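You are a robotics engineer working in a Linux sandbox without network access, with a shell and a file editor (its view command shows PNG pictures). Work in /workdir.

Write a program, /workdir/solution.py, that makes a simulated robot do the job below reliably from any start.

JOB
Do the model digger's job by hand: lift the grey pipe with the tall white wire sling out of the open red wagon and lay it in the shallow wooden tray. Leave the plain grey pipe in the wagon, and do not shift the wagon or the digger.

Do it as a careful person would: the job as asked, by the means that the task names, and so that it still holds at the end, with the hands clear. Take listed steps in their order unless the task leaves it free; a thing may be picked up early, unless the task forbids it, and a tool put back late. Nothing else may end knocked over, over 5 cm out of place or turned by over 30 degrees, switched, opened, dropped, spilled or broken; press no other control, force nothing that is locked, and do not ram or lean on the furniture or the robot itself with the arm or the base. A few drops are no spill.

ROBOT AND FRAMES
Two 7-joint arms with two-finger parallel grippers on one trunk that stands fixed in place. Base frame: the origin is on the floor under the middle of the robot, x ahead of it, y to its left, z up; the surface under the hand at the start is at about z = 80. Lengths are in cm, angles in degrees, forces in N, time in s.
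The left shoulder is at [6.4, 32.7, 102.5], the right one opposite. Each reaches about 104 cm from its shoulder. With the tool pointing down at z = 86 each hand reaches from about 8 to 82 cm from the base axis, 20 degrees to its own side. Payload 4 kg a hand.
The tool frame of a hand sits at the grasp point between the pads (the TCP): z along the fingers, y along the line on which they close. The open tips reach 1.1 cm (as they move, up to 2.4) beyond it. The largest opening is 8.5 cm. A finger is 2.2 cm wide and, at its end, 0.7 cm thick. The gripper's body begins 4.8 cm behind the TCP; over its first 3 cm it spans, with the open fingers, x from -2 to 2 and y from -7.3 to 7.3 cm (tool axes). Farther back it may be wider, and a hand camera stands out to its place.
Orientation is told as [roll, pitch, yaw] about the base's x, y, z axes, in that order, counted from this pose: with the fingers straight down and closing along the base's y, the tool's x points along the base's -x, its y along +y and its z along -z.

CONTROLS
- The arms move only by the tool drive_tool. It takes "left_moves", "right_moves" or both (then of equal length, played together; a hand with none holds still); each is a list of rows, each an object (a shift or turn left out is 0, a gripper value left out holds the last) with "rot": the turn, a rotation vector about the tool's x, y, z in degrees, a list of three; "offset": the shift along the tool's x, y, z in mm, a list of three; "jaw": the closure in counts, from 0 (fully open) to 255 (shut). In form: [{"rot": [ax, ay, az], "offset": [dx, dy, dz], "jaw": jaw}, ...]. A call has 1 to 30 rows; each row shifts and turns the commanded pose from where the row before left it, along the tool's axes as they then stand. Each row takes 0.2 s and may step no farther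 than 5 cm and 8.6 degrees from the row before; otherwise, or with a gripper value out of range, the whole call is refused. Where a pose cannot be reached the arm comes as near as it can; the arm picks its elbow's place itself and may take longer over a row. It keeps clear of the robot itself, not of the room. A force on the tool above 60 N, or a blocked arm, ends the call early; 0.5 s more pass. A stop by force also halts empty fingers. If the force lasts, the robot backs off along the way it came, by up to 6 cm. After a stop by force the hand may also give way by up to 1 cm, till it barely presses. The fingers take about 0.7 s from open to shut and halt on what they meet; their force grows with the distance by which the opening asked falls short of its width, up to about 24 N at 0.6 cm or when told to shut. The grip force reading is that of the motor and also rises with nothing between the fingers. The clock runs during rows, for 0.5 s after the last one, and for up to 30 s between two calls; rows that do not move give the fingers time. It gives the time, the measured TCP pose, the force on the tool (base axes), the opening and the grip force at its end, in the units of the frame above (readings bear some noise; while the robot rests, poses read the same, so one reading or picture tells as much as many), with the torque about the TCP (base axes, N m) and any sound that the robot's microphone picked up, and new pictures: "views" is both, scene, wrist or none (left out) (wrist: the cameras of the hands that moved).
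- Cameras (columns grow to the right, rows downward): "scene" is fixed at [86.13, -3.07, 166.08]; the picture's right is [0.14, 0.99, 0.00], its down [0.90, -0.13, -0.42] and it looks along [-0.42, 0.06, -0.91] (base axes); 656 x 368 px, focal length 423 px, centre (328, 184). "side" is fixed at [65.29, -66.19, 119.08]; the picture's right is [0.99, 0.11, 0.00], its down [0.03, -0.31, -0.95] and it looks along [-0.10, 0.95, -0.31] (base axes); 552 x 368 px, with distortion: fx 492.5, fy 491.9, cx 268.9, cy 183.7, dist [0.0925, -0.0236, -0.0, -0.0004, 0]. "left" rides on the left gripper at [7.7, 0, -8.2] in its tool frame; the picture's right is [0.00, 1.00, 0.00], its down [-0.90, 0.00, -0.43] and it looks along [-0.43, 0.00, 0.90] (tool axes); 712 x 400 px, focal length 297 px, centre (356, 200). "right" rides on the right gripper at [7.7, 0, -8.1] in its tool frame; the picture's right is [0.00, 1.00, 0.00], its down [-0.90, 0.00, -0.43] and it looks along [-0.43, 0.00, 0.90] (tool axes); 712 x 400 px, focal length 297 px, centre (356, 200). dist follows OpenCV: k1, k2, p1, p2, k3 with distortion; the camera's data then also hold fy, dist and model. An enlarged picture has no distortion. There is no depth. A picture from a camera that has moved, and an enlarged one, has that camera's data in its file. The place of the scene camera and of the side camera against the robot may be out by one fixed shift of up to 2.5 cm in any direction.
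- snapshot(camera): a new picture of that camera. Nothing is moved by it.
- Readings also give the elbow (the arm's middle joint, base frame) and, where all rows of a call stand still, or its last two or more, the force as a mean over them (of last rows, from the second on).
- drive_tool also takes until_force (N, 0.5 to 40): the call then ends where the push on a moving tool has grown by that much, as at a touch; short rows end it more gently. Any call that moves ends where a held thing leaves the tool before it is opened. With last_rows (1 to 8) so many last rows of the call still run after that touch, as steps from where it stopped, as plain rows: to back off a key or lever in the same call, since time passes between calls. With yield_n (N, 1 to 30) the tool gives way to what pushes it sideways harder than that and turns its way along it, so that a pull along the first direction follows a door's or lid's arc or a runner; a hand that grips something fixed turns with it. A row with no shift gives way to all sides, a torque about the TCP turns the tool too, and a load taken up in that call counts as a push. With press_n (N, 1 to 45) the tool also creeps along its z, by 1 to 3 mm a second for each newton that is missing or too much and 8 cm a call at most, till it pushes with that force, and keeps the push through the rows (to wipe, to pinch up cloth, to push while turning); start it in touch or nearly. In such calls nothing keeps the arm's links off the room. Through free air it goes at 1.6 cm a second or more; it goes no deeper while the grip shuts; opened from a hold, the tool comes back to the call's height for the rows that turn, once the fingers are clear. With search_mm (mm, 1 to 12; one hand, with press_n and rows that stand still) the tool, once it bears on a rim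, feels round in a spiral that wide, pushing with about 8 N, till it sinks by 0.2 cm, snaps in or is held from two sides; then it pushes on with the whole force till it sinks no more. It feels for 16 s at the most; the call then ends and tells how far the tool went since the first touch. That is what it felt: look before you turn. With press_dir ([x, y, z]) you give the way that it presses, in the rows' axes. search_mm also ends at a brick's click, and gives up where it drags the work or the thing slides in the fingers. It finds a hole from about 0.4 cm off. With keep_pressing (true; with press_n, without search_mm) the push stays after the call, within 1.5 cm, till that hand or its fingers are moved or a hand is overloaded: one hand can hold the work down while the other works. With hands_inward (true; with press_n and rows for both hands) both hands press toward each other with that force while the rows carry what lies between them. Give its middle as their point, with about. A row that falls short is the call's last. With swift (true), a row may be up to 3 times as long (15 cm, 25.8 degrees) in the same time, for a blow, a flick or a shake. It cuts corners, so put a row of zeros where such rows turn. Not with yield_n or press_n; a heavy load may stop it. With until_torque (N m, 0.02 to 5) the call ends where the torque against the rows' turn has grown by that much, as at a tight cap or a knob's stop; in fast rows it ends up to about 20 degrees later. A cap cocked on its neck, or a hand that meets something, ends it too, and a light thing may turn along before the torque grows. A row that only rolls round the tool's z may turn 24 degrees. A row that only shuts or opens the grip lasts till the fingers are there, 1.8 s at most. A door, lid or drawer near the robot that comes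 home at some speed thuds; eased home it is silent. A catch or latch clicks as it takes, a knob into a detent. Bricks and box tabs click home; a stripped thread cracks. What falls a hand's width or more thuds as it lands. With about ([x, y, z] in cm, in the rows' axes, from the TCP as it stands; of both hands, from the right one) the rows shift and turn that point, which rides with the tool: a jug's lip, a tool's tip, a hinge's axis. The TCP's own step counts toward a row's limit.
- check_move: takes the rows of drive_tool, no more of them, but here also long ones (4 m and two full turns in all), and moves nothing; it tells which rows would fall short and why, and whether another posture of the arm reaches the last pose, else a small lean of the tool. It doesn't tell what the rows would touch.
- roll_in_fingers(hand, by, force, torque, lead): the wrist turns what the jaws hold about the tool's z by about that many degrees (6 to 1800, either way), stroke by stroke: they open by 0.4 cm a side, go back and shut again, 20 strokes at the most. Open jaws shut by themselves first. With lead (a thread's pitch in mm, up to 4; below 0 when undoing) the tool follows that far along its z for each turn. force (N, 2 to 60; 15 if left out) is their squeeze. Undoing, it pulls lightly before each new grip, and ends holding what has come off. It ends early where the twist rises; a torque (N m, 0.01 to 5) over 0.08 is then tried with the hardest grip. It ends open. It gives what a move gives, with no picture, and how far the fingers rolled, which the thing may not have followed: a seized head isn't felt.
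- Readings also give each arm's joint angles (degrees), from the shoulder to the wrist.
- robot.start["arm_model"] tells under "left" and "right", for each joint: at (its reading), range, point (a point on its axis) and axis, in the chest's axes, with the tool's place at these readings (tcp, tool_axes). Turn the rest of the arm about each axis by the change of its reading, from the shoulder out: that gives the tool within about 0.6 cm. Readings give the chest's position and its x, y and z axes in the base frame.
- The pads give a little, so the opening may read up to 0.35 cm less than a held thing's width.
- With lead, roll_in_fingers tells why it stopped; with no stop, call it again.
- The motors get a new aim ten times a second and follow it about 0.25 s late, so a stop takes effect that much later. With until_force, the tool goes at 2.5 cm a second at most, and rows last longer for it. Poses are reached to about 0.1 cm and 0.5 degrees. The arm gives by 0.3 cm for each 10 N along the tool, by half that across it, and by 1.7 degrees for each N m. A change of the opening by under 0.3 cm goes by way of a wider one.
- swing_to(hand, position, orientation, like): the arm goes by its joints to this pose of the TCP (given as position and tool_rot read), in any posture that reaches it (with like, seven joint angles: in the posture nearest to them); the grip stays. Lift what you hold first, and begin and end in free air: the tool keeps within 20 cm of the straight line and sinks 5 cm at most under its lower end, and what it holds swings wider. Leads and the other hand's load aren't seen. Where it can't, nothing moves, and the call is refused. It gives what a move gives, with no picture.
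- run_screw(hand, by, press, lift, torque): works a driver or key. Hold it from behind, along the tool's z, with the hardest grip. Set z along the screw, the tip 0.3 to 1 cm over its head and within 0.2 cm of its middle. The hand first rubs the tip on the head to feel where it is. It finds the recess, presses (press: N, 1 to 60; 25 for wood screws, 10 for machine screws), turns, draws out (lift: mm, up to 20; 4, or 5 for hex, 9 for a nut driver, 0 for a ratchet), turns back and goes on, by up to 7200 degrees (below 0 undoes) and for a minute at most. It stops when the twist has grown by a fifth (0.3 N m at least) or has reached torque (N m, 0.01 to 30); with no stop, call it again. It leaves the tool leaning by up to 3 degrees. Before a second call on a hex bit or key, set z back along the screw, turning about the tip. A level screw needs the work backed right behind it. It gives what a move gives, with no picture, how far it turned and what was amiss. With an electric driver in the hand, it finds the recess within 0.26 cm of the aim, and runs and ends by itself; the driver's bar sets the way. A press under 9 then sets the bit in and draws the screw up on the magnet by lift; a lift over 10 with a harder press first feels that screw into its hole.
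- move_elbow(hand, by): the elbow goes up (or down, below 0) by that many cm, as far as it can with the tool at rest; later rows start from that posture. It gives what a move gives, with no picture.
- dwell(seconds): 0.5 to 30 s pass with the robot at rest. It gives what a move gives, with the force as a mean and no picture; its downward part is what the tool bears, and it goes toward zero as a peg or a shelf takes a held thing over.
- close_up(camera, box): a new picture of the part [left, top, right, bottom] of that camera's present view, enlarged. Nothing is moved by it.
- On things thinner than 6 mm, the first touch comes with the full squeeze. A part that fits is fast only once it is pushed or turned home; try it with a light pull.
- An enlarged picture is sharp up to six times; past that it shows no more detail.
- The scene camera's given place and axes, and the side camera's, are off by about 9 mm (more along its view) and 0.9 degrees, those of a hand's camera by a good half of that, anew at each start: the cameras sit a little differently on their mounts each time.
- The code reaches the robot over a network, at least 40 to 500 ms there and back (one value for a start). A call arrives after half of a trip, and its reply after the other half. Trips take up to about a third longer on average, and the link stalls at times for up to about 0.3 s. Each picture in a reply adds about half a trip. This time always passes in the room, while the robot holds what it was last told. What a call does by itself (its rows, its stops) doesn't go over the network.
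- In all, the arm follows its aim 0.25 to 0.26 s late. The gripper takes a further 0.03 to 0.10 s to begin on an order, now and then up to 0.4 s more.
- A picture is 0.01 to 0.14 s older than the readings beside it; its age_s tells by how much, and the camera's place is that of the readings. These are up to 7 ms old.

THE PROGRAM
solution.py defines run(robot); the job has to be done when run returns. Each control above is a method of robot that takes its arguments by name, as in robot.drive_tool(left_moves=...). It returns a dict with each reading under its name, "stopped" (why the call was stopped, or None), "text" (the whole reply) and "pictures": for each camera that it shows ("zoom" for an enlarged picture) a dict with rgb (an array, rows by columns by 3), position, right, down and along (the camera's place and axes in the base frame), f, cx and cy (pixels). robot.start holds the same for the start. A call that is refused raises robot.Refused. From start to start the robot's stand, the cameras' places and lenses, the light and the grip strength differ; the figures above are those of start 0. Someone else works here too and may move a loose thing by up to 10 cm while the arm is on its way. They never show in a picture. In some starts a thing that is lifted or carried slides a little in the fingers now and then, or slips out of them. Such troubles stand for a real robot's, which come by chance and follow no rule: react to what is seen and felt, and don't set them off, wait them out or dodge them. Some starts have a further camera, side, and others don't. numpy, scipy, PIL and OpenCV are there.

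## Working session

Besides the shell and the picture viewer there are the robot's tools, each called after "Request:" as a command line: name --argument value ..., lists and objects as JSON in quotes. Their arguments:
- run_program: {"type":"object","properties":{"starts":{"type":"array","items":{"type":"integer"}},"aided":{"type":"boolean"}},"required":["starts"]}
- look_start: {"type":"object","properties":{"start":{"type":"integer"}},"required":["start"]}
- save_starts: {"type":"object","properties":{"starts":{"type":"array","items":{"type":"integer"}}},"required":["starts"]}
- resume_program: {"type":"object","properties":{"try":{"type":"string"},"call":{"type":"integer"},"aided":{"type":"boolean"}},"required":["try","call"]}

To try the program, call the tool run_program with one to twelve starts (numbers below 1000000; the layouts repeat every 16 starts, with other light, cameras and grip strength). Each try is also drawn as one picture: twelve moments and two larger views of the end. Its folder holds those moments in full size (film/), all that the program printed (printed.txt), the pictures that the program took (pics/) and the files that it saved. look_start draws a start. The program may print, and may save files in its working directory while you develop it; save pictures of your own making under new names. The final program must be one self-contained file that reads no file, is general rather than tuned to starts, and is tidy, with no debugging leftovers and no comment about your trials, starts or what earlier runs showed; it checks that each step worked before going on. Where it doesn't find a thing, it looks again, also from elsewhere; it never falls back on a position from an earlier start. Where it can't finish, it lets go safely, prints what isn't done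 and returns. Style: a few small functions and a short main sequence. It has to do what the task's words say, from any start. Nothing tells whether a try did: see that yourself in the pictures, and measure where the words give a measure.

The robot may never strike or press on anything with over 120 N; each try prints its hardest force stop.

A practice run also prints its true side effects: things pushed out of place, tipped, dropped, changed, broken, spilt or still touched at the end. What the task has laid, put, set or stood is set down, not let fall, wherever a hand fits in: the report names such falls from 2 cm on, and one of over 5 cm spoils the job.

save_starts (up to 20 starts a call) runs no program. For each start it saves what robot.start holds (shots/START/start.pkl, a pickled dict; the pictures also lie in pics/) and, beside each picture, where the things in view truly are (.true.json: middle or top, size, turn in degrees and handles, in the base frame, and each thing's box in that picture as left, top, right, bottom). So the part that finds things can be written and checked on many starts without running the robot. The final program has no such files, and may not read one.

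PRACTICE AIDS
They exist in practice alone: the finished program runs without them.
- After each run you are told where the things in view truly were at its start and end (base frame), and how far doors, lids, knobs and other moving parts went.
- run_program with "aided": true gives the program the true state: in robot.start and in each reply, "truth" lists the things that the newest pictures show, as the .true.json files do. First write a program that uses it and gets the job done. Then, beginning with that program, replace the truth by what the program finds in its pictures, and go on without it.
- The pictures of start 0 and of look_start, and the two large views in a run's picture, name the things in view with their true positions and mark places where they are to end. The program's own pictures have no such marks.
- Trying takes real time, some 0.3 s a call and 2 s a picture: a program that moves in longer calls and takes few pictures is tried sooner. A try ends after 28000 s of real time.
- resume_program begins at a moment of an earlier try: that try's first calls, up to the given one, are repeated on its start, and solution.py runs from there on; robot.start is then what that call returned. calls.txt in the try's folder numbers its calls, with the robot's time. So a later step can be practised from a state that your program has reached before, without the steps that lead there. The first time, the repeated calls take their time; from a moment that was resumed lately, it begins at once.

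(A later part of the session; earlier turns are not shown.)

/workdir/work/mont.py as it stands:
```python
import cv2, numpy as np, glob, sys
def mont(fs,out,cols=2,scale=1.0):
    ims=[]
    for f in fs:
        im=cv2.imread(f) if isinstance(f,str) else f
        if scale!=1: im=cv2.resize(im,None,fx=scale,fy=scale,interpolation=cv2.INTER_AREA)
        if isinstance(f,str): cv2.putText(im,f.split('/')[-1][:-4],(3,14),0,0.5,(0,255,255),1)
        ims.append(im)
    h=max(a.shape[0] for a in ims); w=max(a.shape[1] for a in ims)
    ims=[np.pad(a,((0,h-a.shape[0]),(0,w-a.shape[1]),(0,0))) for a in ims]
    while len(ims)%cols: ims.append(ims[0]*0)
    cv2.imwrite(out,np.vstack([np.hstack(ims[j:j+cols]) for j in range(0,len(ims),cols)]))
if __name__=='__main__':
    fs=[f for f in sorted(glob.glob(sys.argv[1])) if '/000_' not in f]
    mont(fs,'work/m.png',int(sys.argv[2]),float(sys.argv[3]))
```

```bash
cd /workdir && sed -n 330,800p work/sol.py; cat work/dev.py; cat work/t7.py; cat work/data.py
```

```text
            & (np.abs(axes[:, 2, 0]) < 0.35) & ((peak + axes @ PIPE_MIDDLE)[:, 2] > TABLE))
    return Pose(peak[fits], axes[fits])


def plumb(sling):
    """The sling as it would hang: turned about its peak till its plane is upright."""
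    pipe = sling.axes[:, 0]
    return Pose(sling.at, frame(UP - pipe * pipe[2], pipe))


def fit_sling(views, sling, reaches=(5, 3, 1.5, 1.5), hanging=False):
    """Draw the sling's pose onto the white lines within reach (pixels), round by round."""
    points, directions = wire_points(30)
    for reach in reaches:
        shifts, found = np.linspace(-reach, reach, 33), []
        for view in views:
            pixels, normals, scale = view.across(sling.world(points), directions @ sling.axes.T)
            strength = ridge(view, pixels, normals, scale, shifts)
            best = strength.argmax(1)
            weights = np.clip(strength.max(1) / 0.15 - 0.3, 0, 1) * (best > 0) * (best < 32)
            found.append((view, pixels + shifts[best, None] * normals, weights[:, None] * normals))

        def moved(x):
            pose = sling.turned(8 * x[3:], sling.at).shifted(x[:3])
            return plumb(pose) if hanging else pose

        def misfit(x):
            wire = moved(x).world(points)
            return np.concatenate([np.sum((v.project(wire) - p) * n, 1) for v, p, n in found] + [2 * x])

        sling = moved(least_squares(misfit, np.zeros(6), loss="cauchy", f_scale=reach / 3).x)
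    return sling


def find_sling(views):
    """The sling's pose, wherever it is, or None."""
    candidates = sling_candidates(views)
    if not len(candidates.at):
        return None
    best = leg_support(views, candidates).mean((0, 2)).argmax()
    sling = fit_sling(views, Pose(candidates.at[best], candidates.axes[best]))
    return sling if np.sort(leg_support(views, sling).min(1))[-3] > 0.7 else None


def track_sling(views, expected, hanging):
    """The sling's pose if the first view, from close by, shows it near the expected one; else None."""
    seeds = [expected.turned(yaw * UP, expected.world(HOOK_POINT)).shifted(slide * expected.axes @ LEGS[0])
             for yaw in (0, -12, 12, -28, 28) for slide in (0, 0.8)]
    fits = [fit_sling(views, seed, (14, 7, 3, 1.5), hanging) for seed in seeds]
    sling = max(fits, key=lambda fit: leg_support(views, fit).mean(1) @ [2, 1])
    long_leg, short_leg = leg_support(views, sling).T
    return sling if short_leg[0] > 0.6 and long_leg.max() > 0.2 else None


def lies_in(sling, tray):
    ends = tray.local(sling.world(PIPE_ENDS))
    room = TRAY[:2] / 2 - TRAY_WALL - [0, PIPE_RADIUS]
    return (np.abs(ends[:, :2]) < room + 0.4).all() and (ends[:, 2] < TRAY_FLOOR + PIPE_RADIUS + 0.8).all()


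# ---------------------------------------------------------------- the robot

class Rig:
    """The robot with its latest readings and what is known of its cameras' mounts."""

    def __init__(self, robot):
        self.robot, self.reading = robot, robot.start
        self.mounts = dict.fromkeys(("scene", "left", "right"), np.zeros(6))
        self.first_tool = {hand: self.tool(hand) for hand in ("left", "right")}
        self.first_view = {camera: View(camera, robot.start["pictures"][camera]) for camera in self.mounts}

    def tool(self, hand="right"):
        lean = Rotation.from_euler("xyz", self.reading[hand + "_tool_rot"], degrees=True).as_matrix()
        return Pose(np.array(self.reading[hand + "_position"], float), lean @ np.diag([-1.0, 1.0, -1.0]))

    def look(self, *cameras):
        return [View(c, self.robot.snapshot(camera=c)["pictures"][c], self.mounts[c]) for c in cameras]

    def move(self, *way, hand="right", step=4.0, **options):
        """Glide through these poses, at most step cm a row; tells whether the last one was reached."""
        way = [self.tool(hand), *way]
        places, turns = np.array([p.at for p in way]), Rotation.from_matrix([p.axes for p in way])
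        effort = np.maximum(np.linalg.norm(np.diff(places, axis=0), axis=1) / step,
                            np.degrees((turns[:-1].inv() * turns[1:]).magnitude()) / min(3 * step, 8))
        marks = np.append(0, np.cumsum(effort + 1e-6))
        times = marks[-1] * np.sin(np.linspace(0, np.pi / 2, int(marks[-1] * np.pi / 2) + 3)) ** 2
        places = np.column_stack([np.interp(times, marks, column) for column in places.T])
        turns = Slerp(marks, turns)(times)
        offsets = turns[:-1].inv().apply(10 * np.diff(places, axis=0))
        rots = (turns[:-1].inv() * turns[1:]).as_rotvec(degrees=True)
        rows = [{"offset": offset.tolist(), "rot": rot.tolist()} for offset, rot in zip(offsets, rots)]
        for first in range(0, len(rows), 30):
            self.reading = self.robot.drive_tool(**{hand + "_moves": rows[first:first + 30]}, **options)
            if self.reading["stopped"]:
                return False
        return np.linalg.norm(self.tool(hand).at - way[-1].at) < 0.8

    def reach(self, *way, **options):
        if not self.move(*way, **options):
            raise Trouble("the right hand did not get where it should")

    def jaw(self, steps):
        self.reading = self.robot.drive_tool(right_moves=[{"jaw": counts} for counts in steps])

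    def aim(self, hand, eye, target, top):
        """Put a hand's camera at eye, facing the target, with the picture's top toward top."""
        camera = Pose(eye, frame(target - eye, np.cross(target - eye, top)))
        self.move(self.first_tool[hand].carried(self.first_view[hand].nominal, camera), hand=hand)


# ---------------------------------------------------------------- the steps

def spot(rig):
    """Rough poses of the wagon and the tray, from the scene camera or else from the hands."""
    wagon = tray = None
    for camera in ("scene", "right", "left"):
        if not (wagon and tray):
            if camera != "scene":
                rig.aim(camera, rig.first_tool[camera].at + [-4, 0, 10], np.array([70, 0, TABLE]), [0, 1, 0])
            views = rig.look(camera)
            wagon = wagon or find_box(views, red, WAGON, 0.2)
            tray = tray or find_box(views, wood, TRAY, 0.4)
    if not (wagon and tray):
        raise Trouble("the red wagon or the tray is not to be seen")
    return wagon, tray


def watch(rig, tray):
    rig.aim("left", tray.at + [2, 15, 47], tray.at + [6, 0, 4], [0, -1, 0])


def survey(rig, wagon, tray):
    """Look from several sides, then return the poses of the sling and the tray."""
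    # Offsets from the wagon's foot: along the track to the left, toward the robot, up.
    stations = [((0, 32, 38), (0, 9, 3), 0), ((-13, 27, 30), (0, 6, 6), 60),
                ((13, 25, 27), (0, 4, 7), 0), ((5, 23, 23), (0, 2, 8), 35)]
    for shift in (0, -5, 5):
        centre = wagon.shifted(wagon.axes @ [shift, abs(shift), abs(shift) / 2])
        rig.aim("left", tray.at + [-12, 34 + shift, 40], tray.at + [10, 0, 4], [-0.5, -1, 0])
        views = rig.look("left")
        rig.jaw([0])
        for eye, target, roll in stations:
            top = turn([roll, 0, 0]) @ wagon.axes[:, 0]
            rig.aim("right", centre.world(np.array(eye)), centre.world(np.array(target)), top)
            views += rig.look("right")
        watch(rig, tray)
        views += rig.look("left")
        rig.mounts.update(calibrate(views + [rig.first_view["left"], rig.first_view["right"]], wagon))
        sling, found = find_sling(views), find_tray(views)
        if sling and found:
            return sling, found
    raise Trouble("the sling or the tray is not to be seen")


def dip_at(height):
    """How far the fingers must point down at this height for the knuckles to clear the tray's rim."""
    return np.clip(7 * (TABLE + 8.5 - height), 0, 25)


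def hook_pose(sling, raised=0.0):
    """Tool pose with the long leg between the fingers, which lie level so that it cannot slide off."""
    wire, leg = sling.world(HOOK_POINT), -sling.axes @ LEGS[0]
    ahead = unit(np.cross(sling.axes[:, 0], UP))
    dip = np.radians(dip_at(wire[2]))
    axes = frame(np.cos(dip) * ahead * np.sign(ahead[0]) - np.sin(dip) * UP, leg)
    return Pose(wire - WIRE_DEPTH * axes[:, 2] + raised * axes[:, 1] * np.sign(axes[2, 1]), axes)


def backed(tool, by):
    return tool.shifted(-by * tool.axes[:, 2])


def at_height(tool, z):
    return tool.shifted((z - tool.at[2]) * UP)


def wire_in_hand(sling, tool):
    """Where the long leg crosses the middle of the fingers, in the tool's frame."""
    peak, leg = tool.local(sling.at), sling.axes @ LEGS[0] @ tool.axes
    return peak - leg * peak[0] / leg[0]


def see_sling(rig, expected, hanging=False):
    for _ in range(3):
        views = rig.look("right", "left")
        sling = track_sling(views, plumb(expected) if hanging else expected, hanging)
        if sling:
            return sling, views
    raise Trouble("the sling is not where it was expected")


def see_hanging(rig, expected):
    sling, views = see_sling(rig, expected, hanging=True)
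    _, off_middle, depth = wire_in_hand(sling, rig.tool())
    if abs(off_middle) > 0.8 or depth > 3:
        raise Trouble("the sling is not on the finger")
    return sling, views


def see_tray(rig, views, last):
    """The tray's pose, or None; where it has hardly moved, the last pose stands."""
    tray = find_tray(views, last)
    for shift in ((8, 0, 0), (0, -8, 4), (-8, 8, 0)):
        if not tray:
            watch(rig, last.shifted(np.array(shift)))
            tray = find_tray(rig.look("left") + views[:1], last)
    if tray and np.abs(tray.world(PIPE_ENDS) - last.world(PIPE_ENDS)).max() < 0.5:
        return last
    return tray


def hook(rig, sling):
    """Bring the wire between the fingers and close them round it."""
    if sling.axes[2, 2] < 0.6:
        raise Trouble("the sling lies too flat for a finger to go through it")
    rig.jaw(JAW_STEPS[:1])
    rig.reach(at_height(backed(hook_pose(sling), 9), CARRY_HEIGHT))
    for _ in range(3):
        rig.reach(backed(hook_pose(sling, 0.3), 5), step=2.0)
        before, (sling, _) = sling, see_sling(rig, sling)
        if np.linalg.norm(sling.at - before.at) < 0.5:
            break
    rig.reach(hook_pose(sling, 0.3), step=0.5, until_force=6)
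    rig.reach(hook_pose(sling, 0.3), step=0.5)
    sling, _ = see_sling(rig, sling)
    _, off_middle, depth = wire_in_hand(sling, rig.tool())
    if abs(off_middle) > 0.7 or abs(depth - WIRE_DEPTH) > 0.6:
        raise Trouble("the wire is not between the fingers")
    rig.jaw(JAW_STEPS[1:])
    return sling


def lift(rig, sling):
    """Rise clear of the plain pipe, then draw back over it and from under the bucket."""
    tool = rig.tool()
    way = [backed(tool, back).shifted(rise * UP) for back, rise in ((-0.15, 0.5), (-0.1, 1.6), (0.35, 2.7), (2, 4))]
    rig.move(*way, at_height(backed(hook_pose(plumb(at_height(sling, CARRY_HEIGHT))), 4), CARRY_HEIGHT), step=0.5)
    return see_hanging(rig, sling.carried(tool, rig.tool()))[0]


def laying_pose(sling, tool, tray):
    """Tool pose, at its present height, that hangs the pipe along the middle of the tray."""
    pipe = tray.axes.T @ sling.axes[:, 0]
    yaw, middle = -np.degrees(np.arctan(pipe[1] / pipe[0])), sling.world(PIPE_MIDDLE)
    return tool.turned(yaw * UP, middle).shifted((tray.at - middle) * [1, 1, 0])


def carry(rig, sling, tray):
    """Hang the pipe just above the tray, following the tray if it has been moved."""
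    for _ in range(6):
        tool = rig.tool()
        above = laying_pose(sling, tool, tray)
        clearance = sling.world(PIPE_ENDS)[:, 2].min() - PIPE_RADIUS - tray.at[2] - TRAY[2]
        if np.linalg.norm(above.at - tool.at) > 3:
            rig.move(at_height(tool, CARRY_HEIGHT), at_height(above, CARRY_HEIGHT), step=1.3)
        rig.move(above.shifted((1.5 - clearance) * UP), step=0.6)
        sling, views = see_hanging(rig, sling.carried(tool, rig.tool()))
        tray = see_tray(rig, views, tray) or tray
        ends = tray.local(sling.world(PIPE_ENDS))
        if abs(ends[:, 0].mean()) < 0.6 and np.abs(ends[:, 1]).max() < 2:
            break
    return sling, tray


def lay(rig, sling, tray):
    """Lower the pipe onto the tray's floor, then open till the wire is free of both fingers."""
    tool = laying_pose(sling, rig.tool(), tray)
    sling = sling.carried(rig.tool(), tool)
    drop = sling.world(PIPE_MIDDLE)[2] - PIPE_RADIUS - TRAY_FLOOR - tray.at[2]
    wire = tool.world(wire_in_hand(sling, tool))
    tool = tool.turned(dip_at(wire[2] - drop) * unit(np.cross(UP, tool.axes[:, 2])), wire)
    rig.move(tool.shifted((0.4 - drop) * UP), step=0.25, until_force=5)
    rig.jaw(JAW_STEPS[-2::-1])
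    rig.move(rig.tool().shifted(-0.5 * UP), step=0.25, until_force=5)
    sling = sling.shifted(-drop * UP)
    for _ in range(4):
        sling, _ = see_sling(rig, sling)
        tool = rig.tool()
        off_middle = wire_in_hand(sling, tool)[1]
        if abs(off_middle) < 0.45:
            return sling
        rig.move(tool.shifted(off_middle * tool.axes[:, 1]), step=0.25, until_force=5)
    raise Trouble("the wire does not come free of the fingers")


def withdraw(rig):
    """Draw the open fingers straight out of the sling, then rise."""
    rig.jaw(JAW_STEPS[:1])
    rig.move(backed(rig.tool(), 5), step=0.5, until_force=5)
    tool = backed(rig.tool(), 3)
    rig.move(tool, at_height(tool, CARRY_HEIGHT), step=2.0)


def transfer(rig, sling, tray):
    """One go at the job; returns the sling's and the tray's poses as seen with the hand clear."""
    try:
        sling = hook(rig, sling)
        sling = lift(rig, sling)
        sling, tray = carry(rig, sling, tray)
        sling = lay(rig, sling, tray)
    finally:
        withdraw(rig)
    sling, views = see_sling(rig, sling)
    tray = see_tray(rig, views, tray)
    if not tray:
        raise Trouble("the tray is not to be seen")
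    return sling, tray


def run(robot):
    rig = Rig(robot)
    try:
        wagon, tray = spot(rig)
        sling, tray = survey(rig, wagon, tray)
        for _ in range(4):
            try:
                sling, tray = transfer(rig, sling, tray)
            except Trouble as trouble:
                print(f"Looking again: {trouble}.")
                sling, tray = survey(rig, wagon, tray)
            if lies_in(sling, tray):
                print("Done: the slung pipe lies in the tray.")
                return
        print("Not done: the slung pipe does not lie in the tray.")
    except (Trouble, robot.Refused) as trouble:
        print(f"Not done: the slung pipe is not known to lie in the tray, as {trouble}.")


# ---- dev logging
_LOG=open('log.txt','a')
np.set_printoptions(precision=2,suppress=True,linewidth=200)
def _log(*a): print(*a,file=_LOG,flush=True)
def _f(x):
    if isinstance(x,Pose): return f"{x.at}{Rotation.from_matrix(x.axes).as_euler('xyz',degrees=True).round(1)}"
    if isinstance(x,tuple): return ' '.join(_f(y) for y in x)
    if isinstance(x,list): return ''
    return str(x)
_RIG=[None]; _TR=[]
def _wrap(name,extra=None):
    f=globals()[name]
    def g(*a,**k):
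        try: r=f(*a,**k)
        except Trouble as e: _log(name,'TROUBLE',e); raise
        _log(name,_f(r),extra(r,*a) if extra else ''); return r
    globals()[name]=g
def _truth():
    out=[]
    for t in _TR[-2:]:
        out+= [(x['centre'],x['yaw']+180,x['tilt']) for x in t if 'sling' in x['name']]
    return out or ''
for _n in ('spot','calibrate','survey','see_tray','lies_in'): _wrap(_n)
_wrap('see_sling',lambda r,rig,*a:f"t={rig.reading['t']} mid{r[0].world(np.array([-1.93,0,-4.02]))} wire{wire_in_hand(r[0],rig.tool())[1:]} pk {rig.tool().local(r[0].at)[0]:.2f} sup{leg_support(r[1],r[0]).ravel()} {_truth()}")
_move=Rig.move
def _m(self,*way,hand='right',**k):
    r=_move(self,*way,hand=hand,**k)
    if not r: _log('MOVE SHORT',hand,way[-1].at,self.tool(hand).at-way[-1].at,self.reading['stopped'])
    return r
Rig.move=_m
def _look(self,*cameras):
    out=[]
    for c in cameras:
        r=self.robot.snapshot(camera=c); _TR.append(r.get('truth') or []); out.append(View(c,r['pictures'][c],self.mounts[c]))
    return out
Rig.look=_look
import sys,time; sys.path.insert(0,'work')
from data import *; from sol import *
np.set_printoptions(precision=2,suppress=True,linewidth=200)
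RUNS=['runs/012_start12']+['runs/013_start%d'%i for i in (13,15,7,3,20)]
def eul(R): return Rotation.from_matrix(R).as_euler('xyz',degrees=True).round(1)
for run in RUNS:
    D=load(run)
    ks=[('l1','left'),('v0','right'),('v1','right'),('v2','right'),('v3','right'),('l2','left'),('start','left'),('start','right')]
    tr=[x for x in D['v3','right']['truth'] if 'sling' in x['name']][0]; T=np.array(tr['centre'])-[17.9,2.7,9.2]
    V=[View(k[1],D[k]['pic']) for k in ks]; t=time.time()
    m=calibrate(V,Pose(T+[18.4,2.5,0],turn(90*UP))); t1=time.time()
    s=find_sling(V[:6]); t2=time.time(); tray=find_tray(V[:6]); t3=time.time()
    C=sling_candidates(V[:6]); sc=leg_support(V[:6],C).mean((0,2)); far=np.linalg.norm(C.at-s.at,axis=1)>2
    print(run[-8:],s.at-tr['centre'],eul(s.axes),'%.2f %.2f'%(sc.max(),sc[far].max() if far.any() else 0),tray.at-T,eul(tray.axes)[2],'%.1f %.1f %.1f'%(t1-t,t2-t1,t3-t2))
    p0=Pose(*D['at','right']['pose'])
    for tag in ('lifted','near'):
        W=[View(c,D[tag,c]['pic'],m[c]) for c in ('right','left')]; p=Pose(*D[tag,'right']['pose'])
        e=s if tag=='pre' else s.carried(p0,p) if tag in('lifted','near') else s.shifted(T-tr['centre']+[-1.5,0,4.4]) 
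        t=time.time(); h=tag in('lifted','near'); f=track_sling(W,plumb(e) if h else e,h); t=time.time()-t
        q=[x for x in D[tag,'right']['truth']+D[tag,'left']['truth'] if 'sling' in x['name']][0]
        ft=find_tray(W,tray) if tag in('near','final') else None
        if f is None: print('    ',tag,None); continue
        print('    ',tag,f.world(np.array([-1.93,0,-4.02]))-q['centre'],eul(f.axes),q['yaw']+180,q['tilt'],leg_support(W,f).ravel(),wire_in_hand(f,p)[1:],ft and (ft.at-T,lies_in(f,ft)),'%.1f'%t)

    fp=[]
    for tag in ('pre','end','final'):   # false positives: sling expected on the finger but it is not there
        W=[View(c,D[tag,c]['pic'],m[c]) for c in ('right','left')]; p=Pose(*D[tag,'right']['pose'])
        f=track_sling(W,plumb(s.carried(p0,p)),True); fp.append(None if f is None else (wire_in_hand(f,p)[1:],leg_support(W,f).ravel()))
    print('     fp',fp)
import pickle,glob,cv2,numpy as np
def load(run):
    D=pickle.load(open(run+'/data.pkl','rb')); return {(t,c):dict(pic=p,truth=tr,pose=po) for t,c,p,tr,po in D}
def bgr(p): return np.ascontiguousarray(np.asarray(p['rgb'])[...,::-1])
```

```bash
cd /workdir && sed -i 's/    return sling if short_leg\[0\] > 0.6 and long_leg.max() > 0.2 else None/    return sling if short_leg[0] > 0.6 and short_leg[1] > 0.4 and long_leg.max() > 0.2 else None/' work/sol.py && python work/t7.py && cat work/sol.py work/dev.py > solution.py
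```

```text
_start12 [0.14 1.88 4.06] [ 1.9 -0.1 89.9] 0.96 0.72 [-0.05 -0.03  0.02] 90.1 7.8 2.1 0.5
     lifted [-0.   -0.01  0.13] [ 0.  -0.7 88.3] 90.0 1 [0.52 0.87 0.22 1.  ] [-0.05  0.99] None 0.4
     near [-0.07 -0.08  0.18] [ 0.  -1.5 93.2] 92.0 3 [0.64 0.84 0.56 1.  ] [0.07 0.93] (array([0.01, 0.29, 0.01]), np.False_) 0.4
     fp [None, None, None]
_start13 [0.19 2.   3.99] [ 1.7 -0.1 89.8] 0.97 0.00 [-0.06  0.09  0.01] 89.9 5.3 3.2 0.5
     lifted [0.08 0.06 0.06] [ 0.  -0.5 87.7] 89.0 2 [0.75 0.97 0.29 1.  ] [-0.17  1.2 ] None 0.4
     near [ 0.16 -0.24 -0.12] [-0. -1. 86.] 87.0 7 [0.53 0.83 0.57 0.9 ] [-0.1   1.55] (array([ 0.04,  0.43, -0.07]), np.False_) 0.4
     fp [None, None, None]
_start15 [0.07 1.98 4.04] [ 1.5 -0.2 90.2] 0.96 0.65 [-0.13  0.08  0.04] 90.0 7.5 2.5 0.5
     lifted [-0.3   0.04  0.11] [ 0.  -1.9 88.3] 88.0 5 [0.75 0.85 0.26 1.  ] [-0.02  1.04] None 0.4
     near [ 0.59 -0.13 -0.15] [ 0.   2.6 88.3] 94.0 6 [0.38 0.92 0.6  1.  ] [-0.18  1.31] (array([-0.11,  0.51, -0.02]), np.False_) 0.4
     fp [None, None, None]
3_start7 [0.17 1.99 3.99] [ 1.8 -0.1 89.9] 0.97 0.75 [0.   0.08 0.01] 90.1 4.8 3.5 0.5
     lifted [-0.03  0.11  0.01] [ 0.  -1.1 90. ] 90.0 2 [0.64 0.99 0.29 1.  ] [-0.14  1.05] None 0.4
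     near [0.01 0.09 0.04] [-0.  -1.8 88.1] 88.0 2 [0.52 0.95 0.65 1.  ] [-0.05  1.07] (array([-0.  ,  0.38, -0.03]), np.False_) 0.4
     fp [None, None, None]
3_start3 [0.1  1.97 4.06] [ 1.9  0.  89.9] 0.98 0.64 [-0.1   0.03  0.06] 90.0 6.9 2.9 0.5
     lifted [-1.37  0.69  0.33] [ 0.  -1.7 85.8] 87.0 7 [0.6  0.96 0.15 0.61] [-0.13 -0.08] None 0.4
     near [-0.31  0.1   0.12] [ 0.  -2.4 89.6] 88.0 6 [0.64 0.78 0.63 1.  ] [0.02 1.  ] (array([-0.01,  0.3 , -0.06]), np.False_) 0.5
     fp [None, None, None]
_start20 [0.23 1.85 4.04] [ 1.7 -0.1 89.7] 0.96 0.59 [ 0.07 -0.02  0.05] 90.0 4.8 3.3 0.5
     lifted [ 0.11 -0.29  0.03] [ 0.   0.1 86.7] 88.0 3 [0.58 0.96 0.2  0.99] [-0.04  1.33] None 0.4
     near [ 0.56 -0.14  0.19] [ 0.  -2.8 91.2] 94.0 7 [0.49 0.93 0.55 0.75] [0.2  1.14] None 0.4
     fp [None, None, None]
```

```bash
cd /workdir && cat work/sol.py work/dev.py > solution.py && ls runs | tail -3
```

```text
013_start20
013_start3
013_start7
```

Request:
run_program --starts '[14]' --aided true

```text
start 14: the program ran to its end; ended at 102 s after 41 calls; force stops 0; side effects: none; picture: runs/015_start14/film.png
truly, at the start (base frame, cm): pipe with the wire sling middle [83.9, 2.7, 89.2], turned -90.0 degrees; pipe tray top [66.0, 0.0, 80.3], turned -90.0 degrees; pipe tray middle [66.0, 0.0, 81.0], turned -90.0 degrees
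truly, at the end (base frame, cm): pipe with the wire sling middle [66.0, 0.0, 84.4], turned -95.0 degrees; pipe tray top [66.0, 0.0, 80.3], turned -90.0 degrees; pipe tray middle [66.0, 0.0, 81.0], turned -90.0 degrees; bucket link middle [87.0, 4.1, 101.2], turned to 0.0 degrees (shut 0.0, open 80.0); bucket rocker middle [88.2, 3.8, 101.9], turned to -0.0 degrees (shut 0.0, open 80.0); lifting hook middle [85.8, 4.3, 98.3], turned to -0.0 degrees (shut 0.0, open 70.0); grey pipe middle [81.5, 2.9, 86.3], turned -90.0 degrees; digger coupler middle [87.7, 3.9, 99.6], turned to -0.0 degrees (shut 0.0, open 22.0); servo push rod middle [90.0, 1.8, 104.2], turned to 0.0 degrees (shut 0.0, open 80.0); digger stick middle [92.1, 2.7, 105.3], turned to -0.0 degrees (shut 0.0, open 28.0); servo horn middle [92.1, 1.4, 106.1], turned to -0.0 degrees (shut 0.0, open 80.0); brown digger bucket middle [88.1, 3.8, 96.9], turned -117.0 degrees; red wagon middle [84.4, 2.5, 84.0], turned -90.0 degrees; stick push rod middle [95.6, 2.1, 107.3], turned to 0.0 degrees (shut 0.0, open 80.0); red wagon second wheelset middle [84.4, -3.8, 82.3], turned to 0.0 degrees (shut 0.0, open 360.0); stick servo horn middle [95.4, 1.9, 104.8], turned to -0.0 degrees (shut 0.0, open 80.0)
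truly, parts that move: yellow wagon second wheelset turns from 0 (shut) to 360 (open) degrees: -0 at the start, -0 to -0 on the way, -0 at the end; bucket link turns from 0 (shut) to 80 (open) degrees: 0 at the start, 0 to 0 on the way, 0 at the end; yellow wagon third wheelset turns from 0 (shut) to 360 (open) degrees: -0 at the start, -0 to -0 on the way, -0 at the end; yellow wagon first wheelset turns from 0 (shut) to 360 (open) degrees: -0 at the start, -0 to -0 on the way, -0 at the end; yellow wagon coupling loop turns from 0 (shut) to 50 (open) degrees: -0 at the start, -0 to -0 on the way, -0 at the end; bucket rocker turns from 0 (shut) to 80 (open) degrees: -0 at the start, -0 to -0 on the way, -0 at the end; digger coupler turns from 0 (shut) to 22 (open) degrees: -0 at the start, -0 to -0 on the way, -0 at the end; yellow wagon fourth wheelset turns from 0 (shut) to 360 (open) degrees: -0 at the start, -0 to -0 on the way, -0 at the end
Done: the slung pipe lies in the tray.
```

```bash
cd /workdir && cat runs/015_start14/log.txt; cat runs/015_start14/calls.txt | cut -c1-110
```

```text
spot [85.  2. 80.][ 0.  0. 90.] [66.   0.5 80. ][ 0.  0. 90.] 
calibrate {'left': array([-0.69, -0.25, -0.5 , -0.35, -0.52,  0.11]), 'right': array([ 0.22, -0.07, -0.06, -0.17, -0.01,  0.05])} 
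survey [84.15  4.58 93.16][ 2.  -0.  89.9] [66.07 -0.04 79.95][ 0.  0. 90.] 
see_sling [84.14  4.56 93.18][ 2.  -0.1 89.8]  t=48.7 mid[84.    2.64 89.16] wire[-0.47  5.83] pk 2.01 sup[0.85 0.97 1.   1.  ] [([83.9, 2.7, 89.2], 90.0, 0), ([83.9, 2.7, 89.2], 90.0, 0)]
see_sling [84.11  4.58 93.2 ][ 1.8  0.1 89.7]  t=56.2 mid[83.98  2.64 89.18] wire[-0.23  1.14] pk 1.96 sup[0.67 1.   0.71 1.  ] [([83.9, 2.7, 89.2], 90.0, 0), ([83.9, 2.7, 89.2], 90.0, 0)]
see_sling [80.33  4.61 98.37][ 0.  -2.5 87.6]  t=66.6 mid[80.26  2.86 94.27] wire[-0.11  1.22] pk 1.91 sup[0.57 0.93 0.67 1.  ] [([80.3, 2.9, 94.2], 87.0, 3), ([80.1, 2.9, 94.2], 88.0, 2)]
see_sling [66.12  1.57 91.96][-0.  -0.9 89.9]  t=77.8 mid[66.12 -0.29 87.91] wire[-0.18  1.27] pk 1.87 sup[0.65 0.88 0.73 1.  ] [([65.8, -0.1, 88.0], 91.0, 3), ([66.3, -0.2, 88.0], 87.0, 6)]
see_tray [66.07 -0.04 79.95][ 0.  0. 90.] 
see_sling [66.42  1.71 88.46][ 2.5 -0.2 85.1]  t=89.2 mid[66.08 -0.18 84.44] wire[-0.06  1.44] pk 1.89 sup[0.58 1.   0.7  0.96] [([66.0, 0.0, 84.4], 85.0, 0), ([66.0, 0.0, 84.4], 85.0, 0)]
see_sling [66.4   1.85 88.44][ 2.   0.3 85.1]  t=99.8 mid[66.09 -0.09 84.43] wire[-7.81 10.82] pk -1.74 sup[0.88 0.86 1.   0.96] [([66.0, 0.0, 84.4], 85.0, 0), ([66.0, 0.0, 84.4], 85.0, 0)]
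see_tray [66.07 -0.04 79.95][ 0.  0. 90.] 
lies_in True 
1 0.3 s snapshot
2 5.4 s drive_tool
3 6.0 s snapshot
4 7.4 s drive_tool
5 12.2 s drive_tool
6 12.7 s snapshot
7 15.9 s drive_tool
8 16.5 s snapshot
9 21.2 s drive_tool
10 21.7 s snapshot
11 24.8 s drive_tool
12 25.5 s snapshot
13 28.9 s drive_tool
14 29.4 s snapshot
15 44.1 s drive_tool
16 46.5 s drive_tool
17 48.7 s drive_tool
18 49.2 s snapshot
19 50.1 s snapshot
20 54.8 s drive_tool
21 56.2 s drive_tool
22 56.7 s snapshot
23 57.5 s snapshot
24 60.7 s drive_tool
25 66.6 s drive_tool
26 67.1 s snapshot
27 67.8 s snapshot
28 73.2 s drive_tool
29 77.8 s drive_tool
30 78.3 s snapshot
31 79.0 s snapshot
32 85.1 s drive_tool
33 87.1 s drive_tool
34 89.2 s drive_tool
35 89.8 s snapshot
36 90.5 s snapshot
37 92.2 s drive_tool
38 96.6 s drive_tool
39 99.8 s drive_tool
40 100.4 s snapshot
41 101.1 s snapshot
```

View /workdir/runs/015_start14/film.png

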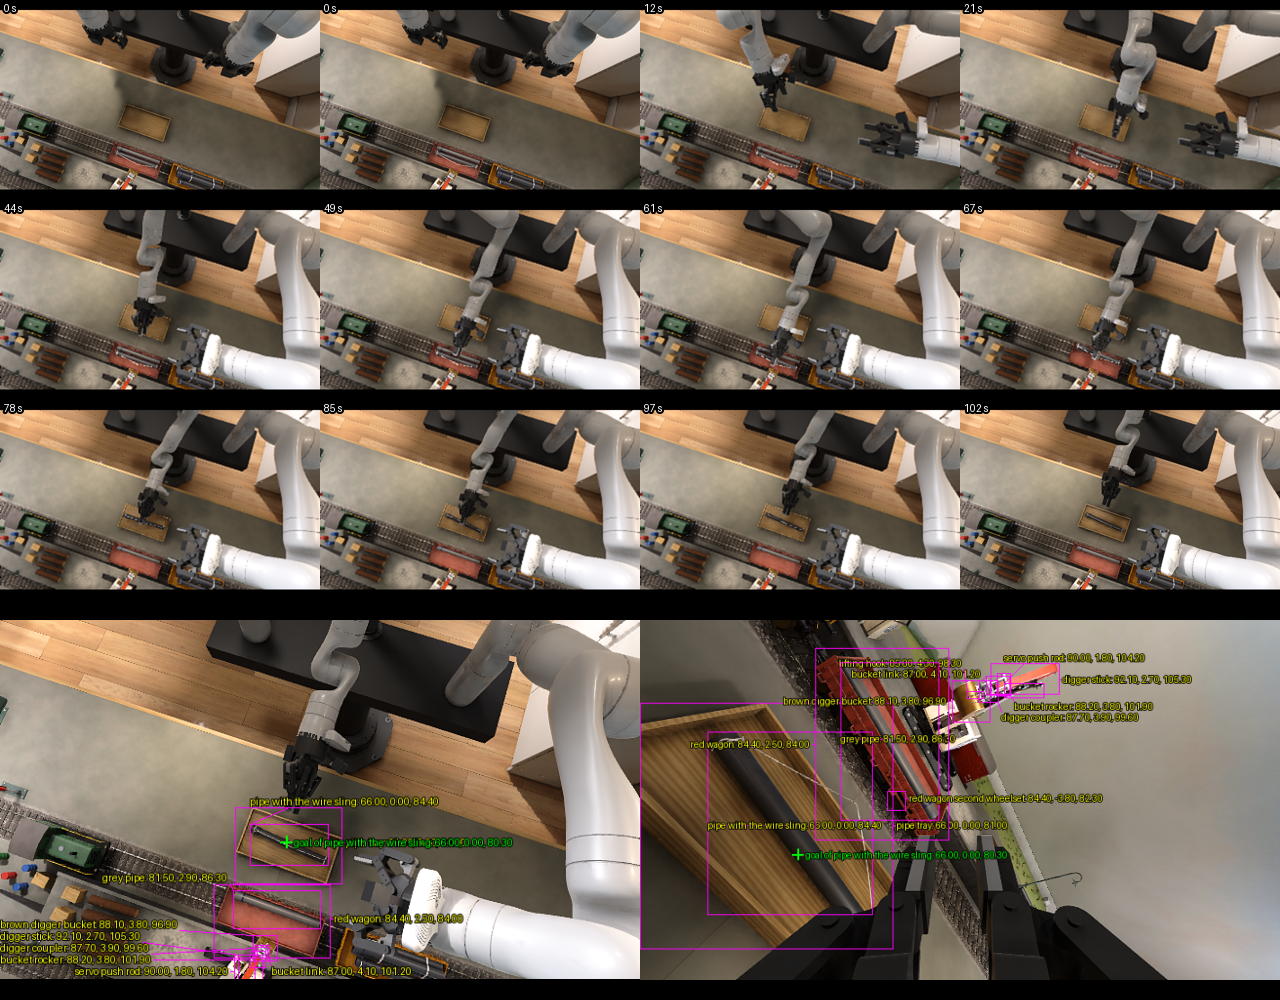

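```bash
cd /workdir && ls runs/015_start14/pics | grep png | tr '\n' ' '; python work/mont.py 'runs/015_start14/pics/0[1-4]*.png' 3 0.7
```

```text
000_left.png 000_right.png 000_scene.png 000_side.png 001_scene.png 004_left.png 008_right.png 010_right.png 013_right.png 015_right.png 018_left.png 023_right.png 025_left.png 029_right.png 030_left.png 035_right.png 036_left.png 040_right.png 042_left.png 047_right.png 048_left.png 054_right.png 055_left.png 
```

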